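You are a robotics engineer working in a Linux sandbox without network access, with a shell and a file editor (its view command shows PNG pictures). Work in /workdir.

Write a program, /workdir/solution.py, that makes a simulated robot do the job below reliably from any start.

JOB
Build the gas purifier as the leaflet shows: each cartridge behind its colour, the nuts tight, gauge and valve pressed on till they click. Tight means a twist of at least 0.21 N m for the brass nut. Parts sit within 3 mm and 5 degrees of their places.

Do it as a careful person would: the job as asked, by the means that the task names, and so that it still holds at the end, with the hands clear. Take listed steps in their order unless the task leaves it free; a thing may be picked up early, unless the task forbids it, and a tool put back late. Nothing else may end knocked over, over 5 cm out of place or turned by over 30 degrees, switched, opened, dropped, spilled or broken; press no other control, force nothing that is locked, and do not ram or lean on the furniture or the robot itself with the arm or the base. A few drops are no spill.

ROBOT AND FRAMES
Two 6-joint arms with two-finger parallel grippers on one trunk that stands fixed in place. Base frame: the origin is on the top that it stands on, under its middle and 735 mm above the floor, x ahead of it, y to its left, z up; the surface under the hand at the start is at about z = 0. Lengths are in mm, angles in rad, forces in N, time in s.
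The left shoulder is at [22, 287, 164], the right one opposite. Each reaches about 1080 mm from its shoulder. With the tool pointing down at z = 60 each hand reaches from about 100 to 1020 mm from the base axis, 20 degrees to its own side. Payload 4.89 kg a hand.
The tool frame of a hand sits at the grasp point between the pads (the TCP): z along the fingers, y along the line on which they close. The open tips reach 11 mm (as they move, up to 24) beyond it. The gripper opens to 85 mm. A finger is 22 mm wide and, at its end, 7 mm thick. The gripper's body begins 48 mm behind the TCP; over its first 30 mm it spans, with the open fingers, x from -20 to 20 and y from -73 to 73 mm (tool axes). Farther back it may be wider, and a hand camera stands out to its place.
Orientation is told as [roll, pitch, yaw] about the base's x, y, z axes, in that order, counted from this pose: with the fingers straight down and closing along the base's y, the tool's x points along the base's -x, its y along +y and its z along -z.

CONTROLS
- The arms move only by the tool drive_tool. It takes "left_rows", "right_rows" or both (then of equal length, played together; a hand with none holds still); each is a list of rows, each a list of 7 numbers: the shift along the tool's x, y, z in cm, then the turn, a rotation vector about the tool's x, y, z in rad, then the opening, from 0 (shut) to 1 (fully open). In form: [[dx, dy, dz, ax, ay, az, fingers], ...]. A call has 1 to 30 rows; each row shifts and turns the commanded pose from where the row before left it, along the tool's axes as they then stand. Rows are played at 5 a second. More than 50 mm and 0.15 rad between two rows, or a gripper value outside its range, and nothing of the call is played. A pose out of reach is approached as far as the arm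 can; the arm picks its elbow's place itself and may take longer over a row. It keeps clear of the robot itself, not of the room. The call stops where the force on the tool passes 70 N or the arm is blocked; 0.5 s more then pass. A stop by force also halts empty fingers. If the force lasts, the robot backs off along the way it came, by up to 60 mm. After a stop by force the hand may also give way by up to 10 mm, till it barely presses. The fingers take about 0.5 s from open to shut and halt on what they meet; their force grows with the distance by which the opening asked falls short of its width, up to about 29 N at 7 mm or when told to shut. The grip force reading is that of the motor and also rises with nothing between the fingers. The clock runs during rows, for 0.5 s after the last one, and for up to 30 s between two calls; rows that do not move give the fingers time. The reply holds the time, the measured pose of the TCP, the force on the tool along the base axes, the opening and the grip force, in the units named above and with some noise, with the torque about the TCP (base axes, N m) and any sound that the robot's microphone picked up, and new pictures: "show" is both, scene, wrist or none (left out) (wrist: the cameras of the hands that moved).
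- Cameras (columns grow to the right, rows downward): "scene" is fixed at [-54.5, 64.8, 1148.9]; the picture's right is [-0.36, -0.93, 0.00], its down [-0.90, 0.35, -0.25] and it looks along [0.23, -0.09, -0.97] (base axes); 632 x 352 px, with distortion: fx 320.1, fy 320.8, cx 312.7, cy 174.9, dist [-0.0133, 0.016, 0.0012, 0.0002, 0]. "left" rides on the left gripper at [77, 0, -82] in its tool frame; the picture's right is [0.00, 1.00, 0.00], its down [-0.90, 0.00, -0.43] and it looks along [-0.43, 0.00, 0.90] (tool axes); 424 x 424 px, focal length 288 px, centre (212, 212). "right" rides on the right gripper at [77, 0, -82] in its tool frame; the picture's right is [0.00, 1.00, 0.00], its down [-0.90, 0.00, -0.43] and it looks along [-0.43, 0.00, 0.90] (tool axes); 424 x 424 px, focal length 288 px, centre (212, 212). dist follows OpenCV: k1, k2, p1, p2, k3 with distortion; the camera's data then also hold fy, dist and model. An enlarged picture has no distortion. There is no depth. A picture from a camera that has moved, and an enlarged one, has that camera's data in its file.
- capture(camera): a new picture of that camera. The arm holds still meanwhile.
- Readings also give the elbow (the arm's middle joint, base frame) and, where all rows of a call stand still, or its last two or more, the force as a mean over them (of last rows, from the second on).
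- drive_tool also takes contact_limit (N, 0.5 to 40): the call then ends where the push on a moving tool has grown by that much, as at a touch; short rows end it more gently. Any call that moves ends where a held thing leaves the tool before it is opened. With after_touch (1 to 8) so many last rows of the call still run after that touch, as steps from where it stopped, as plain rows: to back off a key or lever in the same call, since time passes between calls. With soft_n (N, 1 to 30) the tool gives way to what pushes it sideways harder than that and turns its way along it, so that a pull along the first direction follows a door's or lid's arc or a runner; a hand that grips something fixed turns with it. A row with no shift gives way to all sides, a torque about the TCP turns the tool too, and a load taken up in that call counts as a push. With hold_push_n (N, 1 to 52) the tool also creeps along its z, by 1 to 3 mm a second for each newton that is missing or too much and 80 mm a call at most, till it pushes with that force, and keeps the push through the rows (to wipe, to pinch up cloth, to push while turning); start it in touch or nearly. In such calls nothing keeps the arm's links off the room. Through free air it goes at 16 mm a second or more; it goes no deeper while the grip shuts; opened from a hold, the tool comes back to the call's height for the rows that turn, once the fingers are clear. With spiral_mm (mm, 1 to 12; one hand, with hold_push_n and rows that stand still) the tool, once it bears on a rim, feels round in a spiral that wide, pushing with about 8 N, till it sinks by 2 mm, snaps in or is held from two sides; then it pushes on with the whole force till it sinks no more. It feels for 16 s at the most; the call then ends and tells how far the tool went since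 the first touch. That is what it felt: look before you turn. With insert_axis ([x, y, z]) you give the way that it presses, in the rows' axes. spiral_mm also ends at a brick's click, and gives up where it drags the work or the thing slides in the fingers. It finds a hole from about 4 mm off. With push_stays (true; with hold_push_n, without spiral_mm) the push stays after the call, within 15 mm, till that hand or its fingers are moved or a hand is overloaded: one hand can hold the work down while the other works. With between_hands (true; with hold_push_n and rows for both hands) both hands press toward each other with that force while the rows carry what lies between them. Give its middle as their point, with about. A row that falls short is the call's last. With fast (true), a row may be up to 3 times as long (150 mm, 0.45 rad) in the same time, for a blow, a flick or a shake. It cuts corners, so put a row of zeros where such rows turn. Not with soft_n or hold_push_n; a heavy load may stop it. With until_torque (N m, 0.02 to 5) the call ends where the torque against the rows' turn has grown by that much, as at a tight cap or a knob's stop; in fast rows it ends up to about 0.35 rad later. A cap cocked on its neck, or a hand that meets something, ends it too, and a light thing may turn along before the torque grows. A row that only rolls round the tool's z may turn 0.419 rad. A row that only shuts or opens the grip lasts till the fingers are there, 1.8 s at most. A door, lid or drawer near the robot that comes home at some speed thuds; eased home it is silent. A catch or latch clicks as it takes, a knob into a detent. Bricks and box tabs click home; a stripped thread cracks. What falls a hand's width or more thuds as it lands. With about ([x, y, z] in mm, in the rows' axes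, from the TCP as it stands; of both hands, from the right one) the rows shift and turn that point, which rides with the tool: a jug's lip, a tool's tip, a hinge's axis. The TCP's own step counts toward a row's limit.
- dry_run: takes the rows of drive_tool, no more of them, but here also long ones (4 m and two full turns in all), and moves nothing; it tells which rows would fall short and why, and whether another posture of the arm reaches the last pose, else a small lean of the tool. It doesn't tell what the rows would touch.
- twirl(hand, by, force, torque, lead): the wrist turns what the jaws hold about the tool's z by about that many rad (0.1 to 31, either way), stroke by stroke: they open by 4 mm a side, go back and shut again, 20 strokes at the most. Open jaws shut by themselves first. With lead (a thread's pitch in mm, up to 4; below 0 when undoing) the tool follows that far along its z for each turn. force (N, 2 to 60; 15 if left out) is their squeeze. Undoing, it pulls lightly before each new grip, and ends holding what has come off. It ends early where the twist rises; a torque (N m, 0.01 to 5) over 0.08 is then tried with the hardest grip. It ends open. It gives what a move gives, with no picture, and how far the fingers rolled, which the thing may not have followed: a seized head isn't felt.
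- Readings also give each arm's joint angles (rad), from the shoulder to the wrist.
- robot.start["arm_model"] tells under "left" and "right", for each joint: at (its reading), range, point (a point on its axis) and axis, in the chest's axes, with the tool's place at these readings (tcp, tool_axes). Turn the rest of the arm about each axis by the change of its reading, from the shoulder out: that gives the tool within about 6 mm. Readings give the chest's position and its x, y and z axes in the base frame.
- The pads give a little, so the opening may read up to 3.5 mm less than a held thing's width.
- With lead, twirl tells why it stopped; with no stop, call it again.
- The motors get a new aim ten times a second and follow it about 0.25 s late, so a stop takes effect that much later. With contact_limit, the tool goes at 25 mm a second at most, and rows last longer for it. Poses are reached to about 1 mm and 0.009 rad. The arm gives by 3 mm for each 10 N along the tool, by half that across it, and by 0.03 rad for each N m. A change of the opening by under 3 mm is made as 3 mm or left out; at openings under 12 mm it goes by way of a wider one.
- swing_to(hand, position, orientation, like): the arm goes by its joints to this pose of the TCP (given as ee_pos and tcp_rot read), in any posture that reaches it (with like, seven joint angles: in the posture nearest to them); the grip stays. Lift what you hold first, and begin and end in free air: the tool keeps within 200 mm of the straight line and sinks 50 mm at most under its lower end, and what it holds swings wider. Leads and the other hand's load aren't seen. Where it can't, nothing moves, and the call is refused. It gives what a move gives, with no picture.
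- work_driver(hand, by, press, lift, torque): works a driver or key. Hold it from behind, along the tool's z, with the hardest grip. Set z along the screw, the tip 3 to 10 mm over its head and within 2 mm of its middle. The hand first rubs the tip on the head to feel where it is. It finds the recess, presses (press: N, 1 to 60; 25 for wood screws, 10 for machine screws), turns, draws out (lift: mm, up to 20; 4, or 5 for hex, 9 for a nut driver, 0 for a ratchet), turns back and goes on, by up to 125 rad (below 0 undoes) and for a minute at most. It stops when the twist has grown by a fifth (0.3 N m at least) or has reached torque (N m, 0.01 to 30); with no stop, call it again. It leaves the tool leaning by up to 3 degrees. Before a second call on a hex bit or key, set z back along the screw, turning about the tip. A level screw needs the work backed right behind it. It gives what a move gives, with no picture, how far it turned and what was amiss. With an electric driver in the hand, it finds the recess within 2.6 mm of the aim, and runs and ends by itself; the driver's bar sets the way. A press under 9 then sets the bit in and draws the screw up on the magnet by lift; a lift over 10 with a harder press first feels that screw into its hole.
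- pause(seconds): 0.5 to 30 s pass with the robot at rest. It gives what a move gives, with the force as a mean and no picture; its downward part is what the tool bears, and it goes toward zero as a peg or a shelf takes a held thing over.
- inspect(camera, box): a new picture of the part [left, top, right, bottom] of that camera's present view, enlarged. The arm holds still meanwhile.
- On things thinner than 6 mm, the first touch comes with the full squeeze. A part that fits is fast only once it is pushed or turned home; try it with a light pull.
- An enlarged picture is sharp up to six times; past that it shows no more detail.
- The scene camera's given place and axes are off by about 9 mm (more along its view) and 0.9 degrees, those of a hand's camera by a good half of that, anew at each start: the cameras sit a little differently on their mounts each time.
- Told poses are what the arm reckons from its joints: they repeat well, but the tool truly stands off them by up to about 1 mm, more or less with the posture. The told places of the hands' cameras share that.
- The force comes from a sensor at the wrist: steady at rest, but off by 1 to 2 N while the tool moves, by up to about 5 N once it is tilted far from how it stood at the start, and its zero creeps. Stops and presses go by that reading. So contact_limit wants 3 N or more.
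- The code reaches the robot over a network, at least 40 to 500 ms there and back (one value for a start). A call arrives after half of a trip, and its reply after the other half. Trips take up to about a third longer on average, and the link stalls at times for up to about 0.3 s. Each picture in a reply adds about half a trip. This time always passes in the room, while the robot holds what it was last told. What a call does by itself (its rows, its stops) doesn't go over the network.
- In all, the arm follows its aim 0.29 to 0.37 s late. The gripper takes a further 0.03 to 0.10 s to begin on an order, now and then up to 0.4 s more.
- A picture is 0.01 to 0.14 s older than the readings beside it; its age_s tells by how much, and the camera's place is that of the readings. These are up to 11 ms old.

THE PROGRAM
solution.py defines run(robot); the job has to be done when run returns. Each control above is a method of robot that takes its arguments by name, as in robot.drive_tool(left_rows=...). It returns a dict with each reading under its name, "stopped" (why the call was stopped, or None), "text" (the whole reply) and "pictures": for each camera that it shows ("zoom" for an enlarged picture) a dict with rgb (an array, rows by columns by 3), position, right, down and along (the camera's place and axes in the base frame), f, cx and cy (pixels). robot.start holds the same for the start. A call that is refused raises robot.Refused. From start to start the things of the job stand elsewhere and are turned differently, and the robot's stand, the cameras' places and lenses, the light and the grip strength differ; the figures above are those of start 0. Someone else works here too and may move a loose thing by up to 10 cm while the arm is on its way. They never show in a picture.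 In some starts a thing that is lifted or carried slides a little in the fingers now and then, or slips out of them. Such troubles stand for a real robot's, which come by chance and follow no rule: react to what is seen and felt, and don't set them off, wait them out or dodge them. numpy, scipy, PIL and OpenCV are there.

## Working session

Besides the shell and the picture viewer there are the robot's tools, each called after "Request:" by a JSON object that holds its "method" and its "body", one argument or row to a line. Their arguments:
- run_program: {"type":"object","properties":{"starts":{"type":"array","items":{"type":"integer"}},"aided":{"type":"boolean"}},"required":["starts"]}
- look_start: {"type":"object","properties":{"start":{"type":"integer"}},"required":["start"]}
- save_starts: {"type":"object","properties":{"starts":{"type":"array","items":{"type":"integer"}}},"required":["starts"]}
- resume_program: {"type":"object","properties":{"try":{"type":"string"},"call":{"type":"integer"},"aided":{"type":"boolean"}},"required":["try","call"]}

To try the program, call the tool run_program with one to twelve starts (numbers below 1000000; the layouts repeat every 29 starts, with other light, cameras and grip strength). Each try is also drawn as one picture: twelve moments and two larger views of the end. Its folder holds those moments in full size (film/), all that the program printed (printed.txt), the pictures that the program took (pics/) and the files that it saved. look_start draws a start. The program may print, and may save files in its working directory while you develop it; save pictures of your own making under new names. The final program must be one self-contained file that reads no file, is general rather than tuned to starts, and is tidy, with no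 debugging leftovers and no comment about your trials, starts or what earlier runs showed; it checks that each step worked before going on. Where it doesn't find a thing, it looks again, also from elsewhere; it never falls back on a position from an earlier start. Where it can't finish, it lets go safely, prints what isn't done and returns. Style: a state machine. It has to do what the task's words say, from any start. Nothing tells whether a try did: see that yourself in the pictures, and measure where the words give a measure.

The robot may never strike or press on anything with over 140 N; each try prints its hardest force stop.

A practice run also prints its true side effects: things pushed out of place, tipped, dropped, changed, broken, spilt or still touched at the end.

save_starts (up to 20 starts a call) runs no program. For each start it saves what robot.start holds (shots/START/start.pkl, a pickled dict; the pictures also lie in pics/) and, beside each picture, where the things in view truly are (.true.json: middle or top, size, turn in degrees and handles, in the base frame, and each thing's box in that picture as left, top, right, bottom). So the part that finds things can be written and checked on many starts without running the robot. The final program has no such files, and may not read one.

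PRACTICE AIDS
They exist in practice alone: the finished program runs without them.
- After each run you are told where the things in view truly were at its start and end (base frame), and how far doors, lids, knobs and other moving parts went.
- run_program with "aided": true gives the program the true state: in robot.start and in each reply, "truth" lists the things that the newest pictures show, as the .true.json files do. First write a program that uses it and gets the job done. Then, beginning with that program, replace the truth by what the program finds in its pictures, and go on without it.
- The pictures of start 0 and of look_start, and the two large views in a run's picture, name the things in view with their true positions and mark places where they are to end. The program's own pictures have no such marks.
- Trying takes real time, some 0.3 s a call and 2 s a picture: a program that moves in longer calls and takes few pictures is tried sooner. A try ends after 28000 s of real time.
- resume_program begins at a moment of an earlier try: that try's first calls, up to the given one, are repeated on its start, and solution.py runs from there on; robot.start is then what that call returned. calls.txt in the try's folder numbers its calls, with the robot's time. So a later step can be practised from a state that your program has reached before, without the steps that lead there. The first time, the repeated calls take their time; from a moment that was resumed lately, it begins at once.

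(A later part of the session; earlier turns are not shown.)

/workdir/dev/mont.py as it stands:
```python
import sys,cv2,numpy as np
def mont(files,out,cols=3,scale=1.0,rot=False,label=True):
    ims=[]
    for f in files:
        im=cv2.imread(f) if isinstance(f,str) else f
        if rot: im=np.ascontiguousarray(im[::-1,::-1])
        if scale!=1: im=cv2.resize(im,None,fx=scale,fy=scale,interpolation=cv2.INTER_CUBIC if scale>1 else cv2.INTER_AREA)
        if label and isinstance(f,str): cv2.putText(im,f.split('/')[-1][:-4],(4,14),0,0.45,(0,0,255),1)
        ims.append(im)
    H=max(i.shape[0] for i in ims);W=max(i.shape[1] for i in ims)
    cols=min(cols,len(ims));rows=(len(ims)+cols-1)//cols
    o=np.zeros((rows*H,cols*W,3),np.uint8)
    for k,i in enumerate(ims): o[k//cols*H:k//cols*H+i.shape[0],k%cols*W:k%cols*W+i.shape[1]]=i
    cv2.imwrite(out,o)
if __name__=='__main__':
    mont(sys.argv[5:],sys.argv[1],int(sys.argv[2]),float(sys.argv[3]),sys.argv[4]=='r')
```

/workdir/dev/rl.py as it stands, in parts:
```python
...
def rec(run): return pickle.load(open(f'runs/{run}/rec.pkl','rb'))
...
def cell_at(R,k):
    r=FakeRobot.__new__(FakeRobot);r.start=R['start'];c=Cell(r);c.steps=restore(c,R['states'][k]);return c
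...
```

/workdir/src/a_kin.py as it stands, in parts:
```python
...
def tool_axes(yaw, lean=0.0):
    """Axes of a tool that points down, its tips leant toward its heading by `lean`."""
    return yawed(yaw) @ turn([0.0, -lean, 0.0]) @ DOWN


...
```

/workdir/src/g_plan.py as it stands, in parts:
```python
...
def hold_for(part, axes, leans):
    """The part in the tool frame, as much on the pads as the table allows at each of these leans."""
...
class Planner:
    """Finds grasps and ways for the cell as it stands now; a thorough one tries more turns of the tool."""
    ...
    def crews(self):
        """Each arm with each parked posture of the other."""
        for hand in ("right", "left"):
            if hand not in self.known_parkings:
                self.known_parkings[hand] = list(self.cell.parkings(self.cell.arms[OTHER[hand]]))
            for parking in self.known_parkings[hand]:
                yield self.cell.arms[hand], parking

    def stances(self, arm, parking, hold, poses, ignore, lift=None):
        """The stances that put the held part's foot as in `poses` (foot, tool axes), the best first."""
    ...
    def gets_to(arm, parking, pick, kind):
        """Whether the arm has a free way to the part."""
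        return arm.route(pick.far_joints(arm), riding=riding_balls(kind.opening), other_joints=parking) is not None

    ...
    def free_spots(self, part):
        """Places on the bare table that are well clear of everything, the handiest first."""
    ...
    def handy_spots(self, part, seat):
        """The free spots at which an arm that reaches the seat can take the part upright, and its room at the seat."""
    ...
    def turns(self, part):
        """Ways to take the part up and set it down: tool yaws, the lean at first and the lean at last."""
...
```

```bash
cd /workdir && cat src/e_motion.py && cat dev/rl.py dev/rec.py dev/full.py mk.sh dev/whyplan.py
```

```text
# ---------------------------------------------------------------- moving

NO_LOAD = np.zeros((0, 4))
LINK_HULL = {"post": 6.0, "shoulder": 22.0, "upper": 28.0, "fore": 16.0, "wrist": 6.0, "hand": 0.0}
JAW_HULL = 22.0
ROW_SHIFT, ROW_TURN, ROWS_PER_CALL = 45.0, 0.14, 30
TRAVEL_ROOM = 20.0
OVER_PARTS = 112.0
TOUCH = 5.0


def pose_line(position, axes, to_position, to_axes, count):
    """`count` poses on the straight way from one pose to another, the last included."""
    share = np.arange(1, count + 1)[:, None] / count
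    return position + share * (to_position - position), axes @ turn(share * rotvec_of(axes.T @ to_axes))


def riding_balls(opening, held=None):
    """The hand, and the part that it holds, as balls in the tool frame."""
    return np.vstack([hand_balls(opening), NO_LOAD if held is None else held.balls()])


class Arm:
    """One arm: its latest readings, the part that it holds (in the tool frame), and its moves."""

    def __init__(self, cell, name):
        self.cell, self.name = cell, name
        start = cell.robot.start
        self.kinematics = Kinematics(start["arm_model"][name], start["chest position"])
        self.asked_opening = FULL_OPENING
        self.held = None
        self.mount_error = np.zeros(6)
        self.turning_range = [-np.pi, np.pi]

    def reading(self, key):
        return np.array(self.cell.readings[f"{self.name}_{key}"], float)

    @property
    def position(self):
        return self.reading("ee_pos")

    @property
    def axes(self):
        return Rotation.from_euler("xyz", self.reading("tcp_rot")).as_matrix() @ DOWN

    @property
    def joints(self):
        return self.reading("joint angles")[ARM_JOINTS]

    @property
    def opening(self):
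        return float(np.clip(self.reading("opening"), 0, FULL_OPENING))

    def grips(self, kind):
        return -4.0 < self.opening - 2 * kind.radius < 2.0

    def carried(self):
        """The held part in the base frame."""
        return self.held.out_of(self.position, self.axes)

    def riding_balls(self):
        return riding_balls(self.opening, self.held)

    def hull(self, joints, riding):
        """The arm's groups of balls, grown to the size with which the links meet things."""
        groups = self.kinematics.balls(joints, riding)
        return {name: balls + [0, 0, 0, LINK_HULL[name]] for name, balls in groups.items()}

    def clearance(self, joints, riding=None, ignore=(), other_joints=None, floor=0.0):
        """Room left round the arm at each of these joint readings; below zero is a collision.

        With no `floor`, the fingers and what they hold may come down to the table."""
        joints, riding = np.atleast_2d(joints), self.riding_balls() if riding is None else riding
        room = np.full(len(joints), -np.inf)
        valid = (joints[:, 0] > self.turning_range[0]) & (joints[:, 0] < self.turning_range[1])
        if not valid.any():
            return room
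        groups = self.hull(joints[valid], riding)
        other = self.cell.arms[OTHER[self.name]]
        partner = other.hull(other.joints if other_joints is None else other_joints, other.riding_balls())
        things = MAST + [BENCH, Balls(np.vstack(list(partner.values())))] + self.cell.obstacles(ignore)
        post, upper, fore, wrist, hand = (groups[name] for name in ("post", "upper", "fore", "wrist", "hand"))
        trunk = np.concatenate([post, groups["shoulder"], upper[:, :10]], 1)
        low = np.concatenate([fore, wrist, hand[:, :BULKY_BALLS if floor is None else None]], 1)
        gaps = [least_gap(things, [upper[:, 3:], fore[:, :6], fore[:, 6:], wrist, hand[:, :4], hand[:, 4:]]),
                (low[..., 2] - low[..., 3]).min(1) - max(floor or 0.0, self.cell.floor)]
        # The robot knows these gaps exactly, so a few millimetres are as good as ample room.
        for exact in (least_gap(things, [groups["shoulder"], upper[:, :3]]), mutual_gap(fore[:, 4:], post),
                      mutual_gap(np.concatenate([wrist, hand[:, :4], hand[:, HAND_BALLS:]], 1), trunk),
                      mutual_gap(hand[:, 4:HAND_BALLS], trunk) - JAW_HULL):
            gaps.append(5.0 * exact)
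        room[valid] = np.min(gaps, 0)
        return room

    # -- planning

    def straight(self, joints, position, axes=None):
        """The joints along a straight move of the tool from where `joints` put it."""
        start, start_axes = self.kinematics.forward(joints)
        axes = start_axes if axes is None else axes
        count = max(np.linalg.norm(position - start) / 15, np.linalg.norm(rotvec_of(start_axes.T @ axes)) / 0.1)
        return self.kinematics.inverse(*pose_line(start, start_axes, position, axes, int(count) + 1))

    def sweep(self, joints, goal):
        count = int(np.abs((goal - joints) * [3.0, 2.5, 2.0, 1.2, 1.0, 0.6]).max() / 0.06) + 1
        return np.linspace(joints, goal, count + 1)[1:]

    def route_over(self, start, goal, height, via=None):
        """Up to `height`, across by the joints (by way of `via`), and down to the goal."""
        ends = []
        for joints in (start, goal):
            position = self.kinematics.forward(joints)[0]
            rise = self.straight(joints, at_height(position, height)) if position[2] < height - 1 else NO_LOAD
            if np.isnan(rise).any():
                return None
            ends.append(np.array([joints, *rise]))
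        stops = [ends[0][-1], ends[1][-1]] if via is None else [ends[0][-1], via, ends[1][-1]]
        legs = [ends[0][1:]] + [self.sweep(a, b) for a, b in zip(stops, stops[1:])] + [ends[1][-2::-1]]
        return [leg for leg in legs if len(leg)]

    def can_turn(self, start, goal, ignore):
        """Whether the shoulder, which nothing can lift, passes over everything as the first joint turns."""
        joints = np.linspace([start, 0, 0, 0, 0, 0], [goal, 0, 0, 0, 0, 0], 20)
        balls = self.hull(joints, NO_LOAD)["shoulder"]
        room = np.min([(thing.distance(balls[..., :3]) - balls[..., 3]).min(1)
                       for thing in [BENCH] + self.cell.obstacles(ignore)], 0)
        return room.min() > min(room[0] - 0.3, 0.0)

    def route(self, goal, start=None, **around):
        """The lowest way to the goal that passes over all loose parts with room to spare, or None.

        It comes as legs of joint readings. Room may be short only while leaving or arriving."""
        start = self.joints if start is None else start
        if self.clearance(goal, **around)[0] < 0 or not self.can_turn(start[0], goal[0], around.get("ignore", ())):
            return None
        riding = around.get("riding", self.riding_balls())
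        hang = max((riding[:, 3] - riding[:, :3] @ self.kinematics.forward(q)[1][2]).max() for q in (start, goal))
        trials = [(OVER_PARTS + hang + more, None) for more in (0, 35, 70, 120, 190, 280, 380)] + [(0.0, None)]
        random = np.random.default_rng(0)
        for _ in range(40):
            via = (start + goal) / 2 + random.normal(0, [0.5, 0.35, 0.35, 0.0, 0.0, 0.5])
            via[3] = via[1] + via[2]
            inside = (via > self.kinematics.limits[:, 0] + 0.1) & (via < self.kinematics.limits[:, 1] - 0.1)
            if inside.all() and self.kinematics.forward(via)[0][2] > OVER_PARTS + hang:
                trials.append((random.choice([0.0, 330.0, 420.0]), via))
        best, best_room, least = None, 3.0, min(self.clearance(start, **around)[0], 0.0)
        for height, via in trials:
            legs = self.route_over(start, goal, height, via)
            if legs is None:
                continue
            if self.clearance(np.vstack(legs)[3:-3:4], **around).min(initial=0.0) < least - 15:
                continue
            room = self.clearance(np.vstack([start, *legs]), **around)
            ends = np.minimum(np.maximum.accumulate(room), np.maximum.accumulate(room[::-1])[::-1])
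            tightest = room[room < ends - 1.5].min(initial=np.inf)
            if tightest >= TRAVEL_ROOM:
                return legs
            if tightest > best_room:
                best, best_room = legs, tightest
        return best

    # -- driving

    def rows_through(self, positions, orientations):
        rows, position, axes = [], self.position, self.axes
        for to_position, to_axes in zip(positions, orientations):
            rows.append([*(axes.T @ (to_position - position) / 10), *rotvec_of(axes.T @ to_axes),
                         self.asked_opening / FULL_OPENING])
            position, axes = to_position, to_axes
        return np.array(rows).tolist()

    def play(self, rows, **options):
        """Plays rows; gives the reply of the last call, or of the one that was stopped."""
        for first in range(0, len(rows), ROWS_PER_CALL):
            reply = self.cell.call("drive_tool", **{f"{self.name}_rows": rows[first:first + ROWS_PER_CALL]},
                                   **options)
            if self.held and self.asked_opening == 0 and not self.grips(self.held.kind):
                raise Trouble(f"the {self.held.kind.name} slipped out of the fingers")
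            if reply["stopped"]:
                break
        return reply

    def follow(self, legs):
        positions, orientations = [self.position], [self.axes]
        for leg in legs:
            places, turns = self.kinematics.forward(leg)
            for k in range(len(leg)):
                if (k == len(leg) - 1 or np.linalg.norm(places[k + 1] - positions[-1]) > ROW_SHIFT
                        or np.linalg.norm(rotvec_of(orientations[-1].T @ turns[k + 1])) > ROW_TURN):
                    positions.append(places[k])
                    orientations.append(turns[k])
        return self.play(self.rows_through(positions[1:], orientations[1:]))

    def travel(self, goal):
        """Goes to these joint readings by a free way."""
        for _ in range(3):
            start, legs = self.joints, self.route(goal)
            if legs is None:
                raise Trouble(f"the {self.name} arm finds no free way")
            stopped = self.follow(legs)["stopped"]
            if stopped:
                self.back_off(np.vstack([start, *legs]), "upper arm" in stopped)
                raise Trouble(f"the {self.name} arm was stopped: {stopped}")
            if np.abs(self.joints - goal).max() < 0.05:
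                return
        raise Trouble(f"the {self.name} arm falls short of its aim")

    def back_off(self, path, for_good):
        """Goes back a little along the path on which the arm was stopped; `for_good`, it never turns so far again."""
        stop = self.joints
        reached = int(np.abs(path - stop).max(1).argmin())
        self.follow([path[max(reached - 12, 0):reached + 1][::-1]])
        if for_good and abs(stop[0] - self.joints[0]) > 0.05:
            self.turning_range[int(stop[0] > self.joints[0])] = (stop[0] + self.joints[0]) / 2

    def move(self, position, axes=None, step=ROW_SHIFT, **options):
        """Moves the tool in a straight line, `step` mm a row at most."""
        axes = self.axes if axes is None else axes
        count = max(np.linalg.norm(position - self.position) / step,
                    np.linalg.norm(rotvec_of(self.axes.T @ axes)) / ROW_TURN)
        return self.play(self.rows_through(*pose_line(self.position, self.axes, position, axes, int(count) + 1)),
                         **options)

    def settle(self, position, axes, point=np.zeros(3)):
        """Moves to a pose and corrects it until this point of the tool frame is on its mark."""
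        for _ in range(4):
            self.go(position, axes)
            miss = np.linalg.norm(self.position + self.axes @ point - position - axes @ point)
            if miss < 0.6 and np.linalg.norm(rotvec_of(axes.T @ self.axes)) < 0.012:
                return

    def go(self, position, axes=None):
        """A straight move through free air."""
        stopped = self.move(position, axes, 30.0)["stopped"]
        if stopped or np.linalg.norm(self.position - position) > 5:
            raise Trouble(f"the {self.name} arm did not reach its aim: {stopped or 'it fell short'}")

    def feel(self, way, expected, beyond, step=1.5):
        """Moves along `way` until a touch, slowly near the `expected` distance; tells whether there was one."""
        gone = [step]
        while gone[-1] < expected + beyond:
            gone.append(gone[-1] + (5.0 if 10 < gone[-1] < expected - 15 else step))
        gone[-1] = max(expected + beyond, 0.0)
        rows = self.rows_through([self.position + far * way for far in gone], [self.axes] * len(gone))
        return bool(self.play(rows, contact_limit=TOUCH)["stopped"])

    def push(self, force, **options):
        """Pushes straight down with this force; gives the reply."""
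        return self.play(self.rows_through([self.position] * 10, [self.axes] * 10), hold_push_n=force, **options)

    def free_roll(self, most):
        """How far the tool can roll about its own z, up to `most`, which tells the way."""
        rolls = np.linspace(0, most, 9)
        joints = self.joints + rolls[1:, None] * np.eye(6)[5]
        free = (np.abs(joints[:, 5]) < self.kinematics.limits[5, 1] - 0.1) & (
            self.clearance(joints, hand_balls(self.opening), floor=None) > 0)
        return float(rolls[np.argmin(np.append(free, False))])

    def roll(self, angle, **options):
        count = int(abs(angle) / 0.2) + 1
        return self.play([[0.0] * 5 + [angle / count, self.asked_opening / FULL_OPENING]] * count, **options)

    def set_opening(self, opening):
        self.asked_opening = float(np.clip(opening, 0, FULL_OPENING))
        return self.play([[0.0] * 6 + [self.asked_opening / FULL_OPENING]])
exec(open('dev/off.py').read())
KINDS={k.name:k for k in ALL_PARTS}
def rec(run): return pickle.load(open(f'runs/{run}/rec.pkl','rb'))
def restore(c,s,read=True):
    pp=lambda L:[Part(KINDS[n],f.copy(),a.copy()) for n,f,a in L]
    c.loose,c.fitted,c.lost=pp(s['loose']),pp(s['fitted']),pp(s['lost']);c.boards=[Board(**b) for b in s['boards']]
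    c.manifold=Manifold(s['man'][0]);c.manifold.by_hand=s['man'][1]
    for h in HANDS: c.arms[h].mount_error=s['err'][h]
    c.work_places=[];c.widen_work_area(s['work']);c.bare_table=s['bare'].astype(float);c.floor=s['floor']
    if read: c.readings=s['read']
    return s['steps'] and [[Seat(KINDS[n],sp,d) for n,sp,d in st] for st in s['steps']]
def cell_at(R,k):
    r=FakeRobot.__new__(FakeRobot);r.start=R['start'];c=Cell(r);c.steps=restore(c,R['states'][k]);return c
def shot(R,k):
    p=dict(R['shots'][k]);p['rgb']=cv2.imdecode(p['rgb'],1)
    c=cell_at(R,max([i for i,s in enumerate(R['states']) if s['call']<p['call']] or [0]))
    c.arms[p['cam']].mount_error=p['err'];c.arms[p['cam']].held=p['held'] and Part(KINDS[p['held'][0]],*p['held'][1:]);v=fview(c,p)
    v.held=p['held'] and Part(KINDS[p['held'][0]],*p['held'][1:]).out_of(v.tool_place,v.tool_axes)
    return c,v
def true_part(v,part):
    T=[t for t in v.pic['truth'] or [] if part.kind.name.split()[-1] in t['name'] and 'centre' in t]
    return min(T,key=lambda t:np.linalg.norm(np.array(t['centre'])-part.middle),default=None)
def show(v,part=None,k=1.4):
    if part is None: return draw(v,np.zeros((0,3)),k=k)
    F=frame_of(part.axis);e=part_edges(part.kind,(v.place-part.foot)@F)
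    return draw(v,part.foot+e.points@F.T,k=k)
import pickle,time,traceback,resource
SHOTS=[];TAG=[''];NC=[0];TRUTH={};STATES=[]
_log=open('log.txt','w')
def LOG(*a): print(*a,file=_log,flush=True)
def R(x,n=1): return np.round(np.array(x,float),n).tolist()
_call=Cell.call
def _rec(s,name,**kw):
    r=_call(s,name,**kw);NC[0]+=1
    ex=[l for l in r['text'].split('\n') if not l.startswith(('t:','left_','right_','chest','truth','taken','head pan','hardest','stops so','stopped')) and 'joints allow' not in l]
    if name in('capture','inspect'):
        p=dict(list(r['pictures'].values())[0]);arm=s.arms[kw['camera']]
        p.update(tag=TAG[0],call=NC[0],cam=kw['camera'],read={k:v for k,v in s.readings.items() if k.startswith(('left','right'))},truth=r.get('truth'),t=s.readings['t'],err=arm.mount_error.copy(),held=arm.held and (arm.held.kind.name,arm.held.foot.copy(),arm.held.axis.copy()))
        p['rgb']=cv2.imencode('.png',np.asarray(p['rgb'],np.uint8))[1]
        SHOTS.append(p);TRUTH['last']=r.get('truth')
    elif ex or (r['stopped'] and 'as much as was asked' not in r['stopped']): LOG('    ',NC[0],name,r.get('t'),(r['stopped'] or '')[:160],ex)
    return r
Cell.call=_rec
def P(p): return None if p is None else f"{p.kind.name.split()[0] if p.kind.name.split()[0] not in('brass','relief') else p.kind.name.split()[1]}{R(p.foot)}{'' if p.axis[2]>.9999 else R(p.axis,3)}"
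def snapshot(j):
    c=j.cell;m=c.manifold;pp=lambda L:[(p.kind.name,p.foot.copy(),p.axis.copy()) for p in L]
    return dict(call=NC[0],read={k:v for k,v in c.readings.items() if k.startswith(('left','right','t')) and k not in('text','truth')},loose=pp(c.loose),fitted=pp(c.fitted),lost=pp(c.lost),boards=[dict(vars(b)) for b in c.boards],man=m and (m.values.copy(),{h:v.copy() for h,v in m.by_hand.items()}),
      err={h:a.mount_error.copy() for h,a in c.arms.items()},work=list(c.work_places),bare=None if c.bare_table is None else c.bare_table.astype(np.float16),steps=j.steps and [[(s.kind.name,s.spot,s.done) for s in st] for st in j.steps],shunned=list(j.shunned),floor=c.floor)
def _wrap(name):
    f=getattr(Job,name)
    def g(j):
        TAG[0]=name;t=time.process_time();n=NC[0];t0=j.cell.readings['t'];ns=len(SHOTS)
        if name=='choose': STATES.append(snapshot(j))
        try: r=f(j)
        except Trouble as e:
            LOG(f'{n} t{t0:.0f} {name} TROUBLE {e}');raise
        c=j.cell;pl=j.plan;x=''
        if name=='survey': x=f"views {len(j.views)} man {R(c.manifold.values,2)} boards {[(R(b.place[:2],0),R(b.yaw,2)) for b in c.boards]} "+' '.join(P(p) for p in c.loose)+f' missing {[k.name for k in c.missing()]}'
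        if name=='calibrate': x=f"{[R(v,3) for v in c.manifold.by_hand.values()]} {[s.kind.name for s in j.steps[0]]}"
        if name=='search': x=f"target {R(j.searched[-1],0)} last {P(c.loose[-1])} missing {[k.name for k in c.missing()]}"
        if name=='choose' and pl: x=f"#{len(STATES)-1} {P(pl.part)} {pl.arm.name} park {pl.parking[0]:.2f} pick z{R(pl.pick.axes[:,2],2)} r{pl.pick.room:.0f}/{pl.place.room:.0f} -> {pl.seat.spot if pl.seat else P(pl.hold.out_of(pl.place.position,pl.place.axes))}"
        if name=='approach': x=P(pl.part)+(f' lost {[P(p) for p in c.lost]} last {P(c.loose[-1])}' if r is State.CHOOSE else '')
        if name in('grasp','carry'): x=f"{P(pl.arm.held)} open {pl.arm.opening:.1f}"
        if name in('lower','press','thread'): x=f"{P(pl.arm.carried())} F{R(pl.arm.reading('force'))}"
        LOG(f'{n} t{t0:.0f} s{ns} {name}>{r.name} cpu{time.process_time()-t:.0f} {x}');return r
    setattr(Job,name,g)
for _s in State:
    if _s is not State.DONE: _wrap(_s.name.lower())
def near_truth(p):
    T=[t for t in TRUTH.get('last') or [] if p.kind.name.split()[-1] in t['name'] and 'centre' in t]
    t=min(T,key=lambda t:np.linalg.norm(np.array(t['centre'])-p.middle),default=None)
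    return '' if t is None else f"err {R(p.middle-t['centre'])} tilt {t.get('tilt')}"
_fp=fit_part;SH=[0]
def fit_part(*a):
    r=_fp(*a);SH[0]=r[1];return r
def _logged(name):
    f=globals()[name]
    def g(view,part,*a):
        r=f(view,part,*a);LOG('      ',f's{len(SHOTS)-1}',name,'None' if r is None else f"d{R(r.foot-part.foot)} ax{R(r.axis-part.axis,3)}",f'sh{SH[0]:.2f}',near_truth(part),'|',near_truth(r) if r else '');return r
    globals()[name]=g
for _n in('measure_resting','measure_seated'): _logged(_n)
_gm=Grip.measure
def _m(g,v):
    r=_gm(g,v);a,b=g.held.out_of(v.tool_place,v.tool_axes),r and r.out_of(v.tool_place,v.tool_axes)
    LOG('      ',f's{len(SHOTS)-1}','measure_held','None' if r is None else f"d{R(b.middle-a.middle)} ax{R(b.axis-a.axis,3)}",'sh1.0',near_truth(a),'|',near_truth(b) if r else '');return r
Grip.measure=_m
_feel=Arm.feel
def _f(a,*k):
    r=_feel(a,*k)
    if a.held: LOG('       feel',r,P(a.carried()),R(a.reading('force')))
    return r
Arm.feel=_f
_run=run
def run(robot):
    try: _run(robot)
    except Exception: print(traceback.format_exc()[-1500:]);LOG(traceback.format_exc())
    finally: LOG('rss',resource.getrusage(0).ru_maxrss//1024,'cpu',int(time.process_time()));pickle.dump(dict(shots=SHOTS,states=STATES,start={k:v for k,v in robot.start.items() if k not in('pictures',)}),open('rec.pkl','wb'))

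#!/bin/sh
cd /workdir && cat src/*.py dev/rec.py dev/$1.py > solution.py && python3 -m py_compile solution.py
exec(open('dev/why.py').read())
def why_pick(c,part,hands=('right','left'),leans=(0,-.25,.25,-.5,.5),park=None,n=1):
    for h in hands:
        arm=c.arms[h];pk=parked(0.3) if park is None else parked(park)
        for lean in leans:
            hold=hold_for(part,tool_axes(0.,lean),[lean])
            if not hold: print(h,lean,'no hold');continue
            res=[]
            for yaw in ALL_YAWS:
                ax=tool_axes(yaw,lean);p=part.foot-ax@hold.foot;q=arm.kinematics.inverse(p,ax)
                if np.isnan(q).any(): continue
                rid=riding_balls(part.kind.opening,hold)
                res.append((round(arm.clearance(q,rid,[part],pk,None)[0]),round(yaw,2),why(arm,q,rid,[part],pk)[:2]))
            print(h,lean,sorted(res)[::-1][:n])
```

```bash
cd /workdir && grep -n "slipped\|TROUBLE" runs/030_start18/log.txt | head -30; grep -n "lid" runs/030_start18/log.txt | sed -n 1,60p | cut -c1-250
```

```text
94:236 t451 carry TROUBLE the lid slipped out of the fingers
114:258 t488 lower TROUBLE the lid does not go down on its place
138:297 t552 lower TROUBLE the lid does not go down on its place
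160:333 t611 lower TROUBLE the lid does not go down on its place
182:370 t672 lower TROUBLE the lid does not go down on its place
204:410 t737 lower TROUBLE the lid does not go down on its place
216:444 t794 carry TROUBLE the lid has shifted in the fingers
242:476 t844 lower TROUBLE the lid does not go down on its place
264:508 t902 lower TROUBLE the lid does not go down on its place
286:544 t966 lower TROUBLE the lid does not go down on its place
308:578 t1027 lower TROUBLE the lid does not go down on its place
311:589 t1050 carry TROUBLE the lid slipped out of the fingers
351:655 t1150 carry TROUBLE the lid has shifted in the fingers
1:0 t0 s0 survey>CHOOSE cpu55 views 18 man [303.33, -69.69, -0.0] boards [([460.0, -123.0], 0.04)] nut[176.7, -191.3, 0.0] lid[157.2, -313.2, 0.0] lid[364.5, -241.2, 0.0] nut[126.1, -210.6, 0.0] sleeve[437.3, 156.7, 0.0] carbon[306.5, 124.5, 0.0] lid
88:222 t431 s70 choose>APPROACH cpu1 #7 lid[231.6, -405.8, 0.0] right park 0.56 pick z[-0.46, -0.12, -0.88] r31/28 -> (0.0, 80.0)
91:222 t431 s70 approach>GRASP cpu1 lid[230.3, -406.7, 0.0]
92:227 t438 s72 grasp>CARRY cpu0 lid[-8.9, -0.0, 25.9][0.48, -0.0, -0.877] open 49.6
94:236 t451 carry TROUBLE the lid slipped out of the fingers
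97:238 t454 s73 search>CHOOSE cpu1 target [340.0, -308.0, 25.0] last lid[398.6, -427.8, 0.0] missing []
98:242 t461 s75 choose>APPROACH cpu0 #9 lid[398.6, -427.8, 0.0] right park 0.56 pick z[0.0, 0.0, -1.0] r22/26 -> (0.0, 80.0)
101:242 t461 s75 approach>GRASP cpu1 lid[400.2, -427.9, 0.0]
102:247 t468 s77 grasp>CARRY cpu0 lid[-0.4, -0.0, 26.1][0.002, -0.0, -1.0] open 50.0
104:254 t478 s78 carry>ALIGN cpu1 lid[-0.4, 0.0, 26.2][0.001, 0.0, -1.0] open 49.2
106:       feel True lid[303.8, 10.3, 154.2] [0.1, 0.3, 1.2]
109:       feel True lid[301.2, 7.7, 130.3] [-0.2, -0.2, 0.4]
112:       feel True lid[302.1, 6.7, 130.3] [0.2, -0.1, 0.5]
114:258 t488 lower TROUBLE the lid does not go down on its place
117:269 t512 s82 carry>SET_DOWN cpu0 lid[-0.5, 0.0, 25.9][0.01, 0.0, -1.0] open 49.2
118:       feel True lid[400.9, -428.2, 21.4] [0.2, 0.0, -0.3]
120:275 t522 s83 choose>APPROACH cpu0 #10 lid[400.9, -428.2, -0.0] right park 0.56 pick z[0.0, 0.0, -1.0] r21/40 -> (0.0, 80.0)
121:275 t522 s83 approach>CHOOSE cpu0 lid[400.9, -428.2, -0.0] lost [] last valve[460.2, -380.7, 11.5][-0.381, 0.919, 0.1]
122:279 t525 s85 choose>APPROACH cpu0 #11 lid[400.9, -428.2, -0.0] right park 0.56 pick z[0.0, 0.0, -1.0] r33/40 -> (0.0, 80.0)
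125:279 t525 s85 approach>GRASP cpu1 lid[389.3, -433.3, 0.0]
126:284 t532 s87 grasp>CARRY cpu0 lid[-0.0, 0.0, 26.4][-0.002, 0.0, -1.0] open 49.6
128:292 t544 s88 carry>ALIGN cpu1 lid[-0.1, 0.0, 26.4][0.001, 0.0, -1.0] open 49.6
130:       feel True lid[303.8, 9.0, 152.9] [0.6, -1.0, 0.9]
133:       feel True lid[304.3, 7.9, 130.4] [0.0, -0.5, 1.0]
136:       feel True lid[303.7, 6.8, 130.0] [0.1, 0.0, 0.9]
138:297 t552 lower TROUBLE the lid does not go down on its place
141:308 t572 s92 carry>SET_DOWN cpu1 lid[0.0, 0.0, 26.2][-0.001, 0.0, -1.0] open 49.6
142:       feel True lid[390.4, -433.2, 0.5] [0.6, 0.3, 0.7]
144:314 t585 s93 choose>APPROACH cpu0 #12 lid[390.4, -433.1, -0.0] right park 0.56 pick z[0.0, 0.0, -1.0] r40/36 -> (0.0, 80.0)
147:314 t585 s93 approach>GRASP cpu1 lid[389.9, -433.9, 0.0]
148:319 t590 s95 grasp>CARRY cpu0 lid[0.3, 0.0, 26.1][-0.002, 0.0, -1.0] open 49.2
150:327 t601 s96 carry>ALIGN cpu1 lid[0.3, 0.0, 26.1][-0.0, 0.0, -1.0] open 49.2
152:       feel True lid[303.4, 9.7, 154.2] [0.1, 0.0, 0.6]
155:       feel True lid[305.1, 7.8, 130.1] [0.0, 0.0, 0.4]
158:       feel True lid[306.0, 7.1, 130.1] [0.1, 0.0, 0.6]
160:333 t611 lower TROUBLE the lid does not go down on its place
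163:344 t633 s100 carry>SET_DOWN cpu1 lid[0.4, 0.0, 26.0][-0.004, 0.0, -1.0] open 49.2
164:       feel True lid[390.5, -433.9, 0.1] [-0.2, 0.2, 0.9]
166:350 t647 s101 choose>APPROACH cpu0 #13 lid[390.5, -433.8, -0.0] right park 0.56 pick z[0.0, 0.0, -1.0] r40/26 -> (0.0, 80.0)
169:350 t647 s101 approach>GRASP cpu1 lid[389.6, -435.2, 0.0]
170:355 t651 s103 grasp>CARRY cpu0 lid[-0.7, 0.0, 25.8][0.002, 0.0, -1.0] open 49.2
172:364 t663 s104 carry>ALIGN cpu1 lid[-0.7, 0.0, 25.7][0.005, 0.0, -1.0] open 49.2
174:       feel True lid[304.6, 10.7, 154.3] [0.5, -0.2, 0.8]
177:       feel True lid[301.2, 12.0, 130.5] [-0.2, -0.3, 0.6]
180:       feel True lid[301.0, 13.6, 130.3] [0.1, -0.5, 0.5]
182:370 t672 lower TROUBLE the lid does not go down on its place
185:381 t695 s108 carry>SET_DOWN cpu1 lid[-0.7, 0.0, 25.6][0.006, 0.0, -1.0] open 49.2
186:       feel True lid[390.6, -435.1, 0.4] [0.1, -0.5, 0.4]
188:387 t708 s109 choose>APPROACH cpu0 #14 lid[390.6, -435.1, -0.0] right park 0.56 pick z[0.0, 0.0, -1.0] r28/40 -> (0.0, 80.0)
191:387 t708 s109 approach>GRASP cpu1 lid[388.5, -436.2, 0.0]
192:392 t713 s111 grasp>CARRY cpu0 lid[-0.8, -0.0, 27.0][0.002, -0.0, -1.0] open 49.6
194:404 t728 s112 carry>ALIGN cpu0 lid[-0.7, 0.0, 27.1][-0.003, 0.0, -1.0] open 49.6
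196:       feel True lid[304.1, 10.3, 154.0] [0.3, -0.2, 0.6]
199:       feel True lid[303.0, 13.4, 130.2] [-0.1, -0.4, 1.0]
202:       feel True lid[302.9, 12.8, 130.3][0.0, -0.016, 1.0] [-0.3, -0.2, 0.8]
204:410 t737 lower TROUBLE the lid does not go down on its place
207:421 t760 s116 carry>SET_DOWN cpu0 lid[-0.8, 0.0, 27.1][0.005, 0.0, -1.0] open 49.6
208:       feel True lid[388.2, -436.3, 0.1] [0.3, -0.6, 0.7]
210:427 t772 s117 choose>APPROACH cpu0 #15 lid[388.2, -436.3, -0.0] right park 0.56 pick z[0.0, 0.0, -1.0] r33/40 -> (0.0, 80.0)
213:427 t772 s117 approach>GRASP cpu1 lid[385.4, -435.7, 0.0]
```

```bash
cd /workdir && cat dev/why.py dev/off.py && tail -25 runs/030_start18/log.txt | cut -c1-260
```

```text
def why(arm,q,riding,ignore=(),other_joints=None):
    c=arm.cell;g=arm.hull(q,riding);o=c.arms[OTHER[arm.name]];pa=o.hull(o.joints if other_joints is None else other_joints,o.riding_balls())
    out=[]
    for t in MAST+[BENCH,Balls(np.vstack(list(pa.values())))]+c.obstacles(ignore):
        for n,b in g.items():
            if n!='post': d=t.distance(b[:,:3])-b[:,3];out.append((round(float(d.min())),n,int(d.argmin()),t.kind.name if isinstance(t,Part) else type(t).__name__))
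    for a in('wrist','hand','fore'):
        for b in('post','shoulder','upper'):
            if a=='fore' and b!='post': continue
            d=np.linalg.norm(g[a][:,None,:3]-g[b][None,:10,:3],axis=-1)-g[a][:,None,3]-g[b][None,:10,3];out.append((round(float(d.min())),a,int(d.min(1).argmin()),'own '+b))
    return sorted(out)[:3]
import pickle,json,sys,glob,time,os
sys.path.insert(0,'dev')
from mont import mont
for f in sorted(glob.glob('src/*.py')): exec(compile(open(f).read(),f,'exec'))
class FakeRobot:
    Refused=KeyError
    def __init__(s,n=0): s.start=pickle.load(open(f'shots/{n}/start.pkl','rb'))
def fcell(n=0):
    c=Cell(FakeRobot(n));c.floor=0;return c
def fview(c,p):
    c.readings=p['read'];arm=c.arms[p['cam']]
    v=View(p,arm,c.robot_balls(arm));v.tag=p['tag'];v.pic=p;return v
def setq(c,h,q,opening=85):
    a=c.arms[h];p,ax=a.kinematics.forward(np.array(q,float));r=dict(c.readings)
    r[h+'_joint angles']=[q[0],q[1],0,*q[2:]];r[h+'_ee_pos']=p;r[h+'_tcp_rot']=Rotation.from_matrix(ax@DOWN).as_euler('xyz');r[h+'_opening']=opening;c.readings=r
def draw(view,pts,col=(0,0,255),im=None,k=2):
    if im is None:
        im=cv2.resize(np.clip(view.rgb[:,:,::-1]*np.where(view.open,1,.6)[...,None]+np.where(view.open,0,1)[...,None]*np.array([0,40,0]),0,255).astype(np.uint8),None,fx=k,fy=k,interpolation=cv2.INTER_CUBIC)
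    for u in view.project(pts):
        if np.abs(u).max()<5000: cv2.circle(im,tuple(np.round(((u+.5)*k-.5)*8).astype(int)),7,col,-1,cv2.LINE_AA,3)
    return im
     862 twirl 1905.8  ['fingers rolled: 15.708', 'strokes: 6']
     864 twirl 1940.7 the twist at the wrist rose to the torque asked for ['fingers rolled: 1.466', 'strokes: 4']
854 t1759 s211 tighten>RELEASE cpu0 
864 t1941 s211 release>VERIFY cpu0 
       s211 measure_seated d[-0.2, -0.3, 1.6] ax[0.0, 0.0, 0.0] sh0.64 err [-0.2, -0.0, -0.3] tilt 0 | err [-0.4, -0.3, 1.3] tilt 0
866 t1943 s211 verify>CHOOSE cpu0 
868 t1945 s212 choose>APPROACH cpu0 #33 gauge[286.5, -314.5, 0.0] right park 0.56 pick z[0.0, 0.0, -1.0] r21/17 -> (-64.0, 40.0)
       s212 measure_resting d[-1.3, -1.0, 0.0] ax[0.0, 0.0, 0.0] sh0.35 err [-0.5, 0.5, 0.0] tilt 0 | err [-1.8, -0.5, 0.0] tilt 0
       s213 measure_resting d[1.7, 0.2, 0.0] ax[0.0, 0.0, 0.0] sh0.48 err [-1.8, -0.5, 0.0] tilt 0 | err [-0.1, -0.3, 0.0] tilt 0
868 t1945 s212 approach>GRASP cpu1 gauge[286.9, -315.3, 0.0]
873 t1951 s214 grasp>CARRY cpu0 gauge[-0.1, 0.0, 38.8][0.002, -0.0, -1.0] open 40.0
       s215 measure_held d[-0.1, 0.0, 0.1] ax[0.007, -0.0, -0.0] sh1.0 err [0.0, 0.3, 0.4] tilt 0 | err [-0.1, 0.3, 0.5] tilt 0
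882 t1963 s215 carry>ALIGN cpu1 gauge[0.1, 0.0, 38.7][-0.005, 0.0, -1.0] open 40.0
884 t1967 s216 align>LOWER cpu0 
       feel True gauge[240.3, -30.0, 36.3] [-0.9, -1.0, 1.0]
       s216 measure_held d[-0.1, 0.0, 0.1] ax[0.011, 0.0, 0.0] sh1.0 err [0.2, 0.0, 0.2] tilt 0 | err [0.1, 0.0, 0.3] tilt 0
888 t1972 s216 lower>PRESS cpu1 gauge[240.2, -30.0, 36.3] F[-0.9, -1.0, 1.0]
     891 drive_tool 1979.2  ['heard: snap']
890 t1976 s217 press>RELEASE cpu0 gauge[240.1, -30.2, 34.9] F[-1.4, -0.9, -2.6]
902 t1990 s217 release>VERIFY cpu0 
       s217 measure_seated d[0.4, -0.3, -0.9] ax[0.0, 0.0, 0.0] sh0.72 err [-0.1, 0.0, -0.8] tilt 0 | err [0.3, -0.3, -1.7] tilt 0
904 t1993 s217 verify>CHOOSE cpu0 
906 t1994 s218 choose>WITHDRAW cpu4 
906 t1994 s218 withdraw>DONE cpu0 
rss 287 cpu 172
```

```bash
cd /workdir && cat > dev/t_v18.py <<'EOF'
exec(open('dev/rl.py').read())
R=rec('030_start18');c=cell_at(R,-1);sh=R['states'][-1]['shunned']
print([(p.kind.name,p.foot.round(),p.axis.round(2)) for p in c.loose],[(p.kind.name,p.foot.round()) for p in c.lost],len(sh))
print([(b.place.round(),round(b.yaw,2),vars(b)) for b in c.boards])
seats=[s for st in c.steps for s in st if not s.done];part=c.loose[0];seat=seats[0]
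P=Planner(c,sh)
spots,room=P.handy_spots(part,seat);print(len(spots),room,len(P.free_spots(part)))
for yaws,lean,last in P.turns(part):
    hold=hold_for(part,tool_axes(yaws[0],lean),[lean,last])
    if not hold: print(lean,last,'no hold');continue
    for arm,pk in list(P.crews())[:1]:
        poses=[(part.foot,tool_axes(y,lean)) for y in yaws if np.allclose(tool_axes(y,lean)@hold.axis,part.axis,atol=.05)]
        pk_=P.stances(arm,pk,hold,poses,[part])
        print(np.round(yaws,2),round(lean,2),round(last,2),arm.name,len(poses),[(round(s.room),P.gets_to(arm,pk,s,part.kind)) for s in pk_])
for s in R['shots'][::-1]:
    T=[t for t in s['truth'] or [] if 'valve' in t['name']]
    if T: print(s['call'],T);break
EOF
python3 dev/t_v18.py; grep -n "valve" runs/030_start18/log.txt | cut -c1-200 | tail; ls runs/030_start18
```

```text
[('relief valve', array([ 460., -381.,   12.]), array([-0.38,  0.92,  0.1 ]))] [] 10
[(array([ 460., -123.,    0.]), np.float64(0.04), {'place': array([ 460.4435636 , -123.04780569,    0.        ]), 'yaw': np.float64(0.04465895975711064), 'half_width': 214.0})]
24 19.71056676570155 24
[1.96] -0.92 0.55 right 1 []
[5.11] 0.55 -0.92 right 1 []
[1.96] -1.07 0.4 right 1 []
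[5.11] 0.4 -1.07 right 1 []
[1.96] -0.77 0.7 right 1 []
[5.11] 0.7 -0.77 right 1 []
[1.96 5.11] 0.0 0.0 right 1 []
[1.96 5.11] -0.4 -0.4 right 1 []
[1.96 5.11] 0.4 0.4 right 1 []
905 [{'name': 'relief valve', 'centre': [454.0, -363.0, 14.0], 'size': [28.0, 28.0, 40.0], 'yaw': -164.0, 'tilt': 84, 'foot_top_z': [-8.0, 35.0]}]
1:0 t0 s0 survey>CHOOSE cpu55 views 18 man [303.33, -69.69, -0.0] boards [([460.0, -123.0], 0.04)] nut[176.7, -191.3, 0.0] lid[157.2, -313.2, 0.0] lid[364.5, -241.2, 0.0] nut[126.1, -210.6, 0.0] sleev
121:275 t522 s83 approach>CHOOSE cpu0 lid[400.9, -428.2, -0.0] lost [] last valve[460.2, -380.7, 11.5][-0.381, 0.919, 0.1]
314:591 t1053 s156 search>CHOOSE cpu0 target [409.0, -182.0, 25.0] last valve[460.2, -380.7, 11.5][-0.381, 0.919, 0.1] missing ['lid']
calls.txt
film
film.png
log.txt
pics
printed.txt
rec.pkl
solution.py
```

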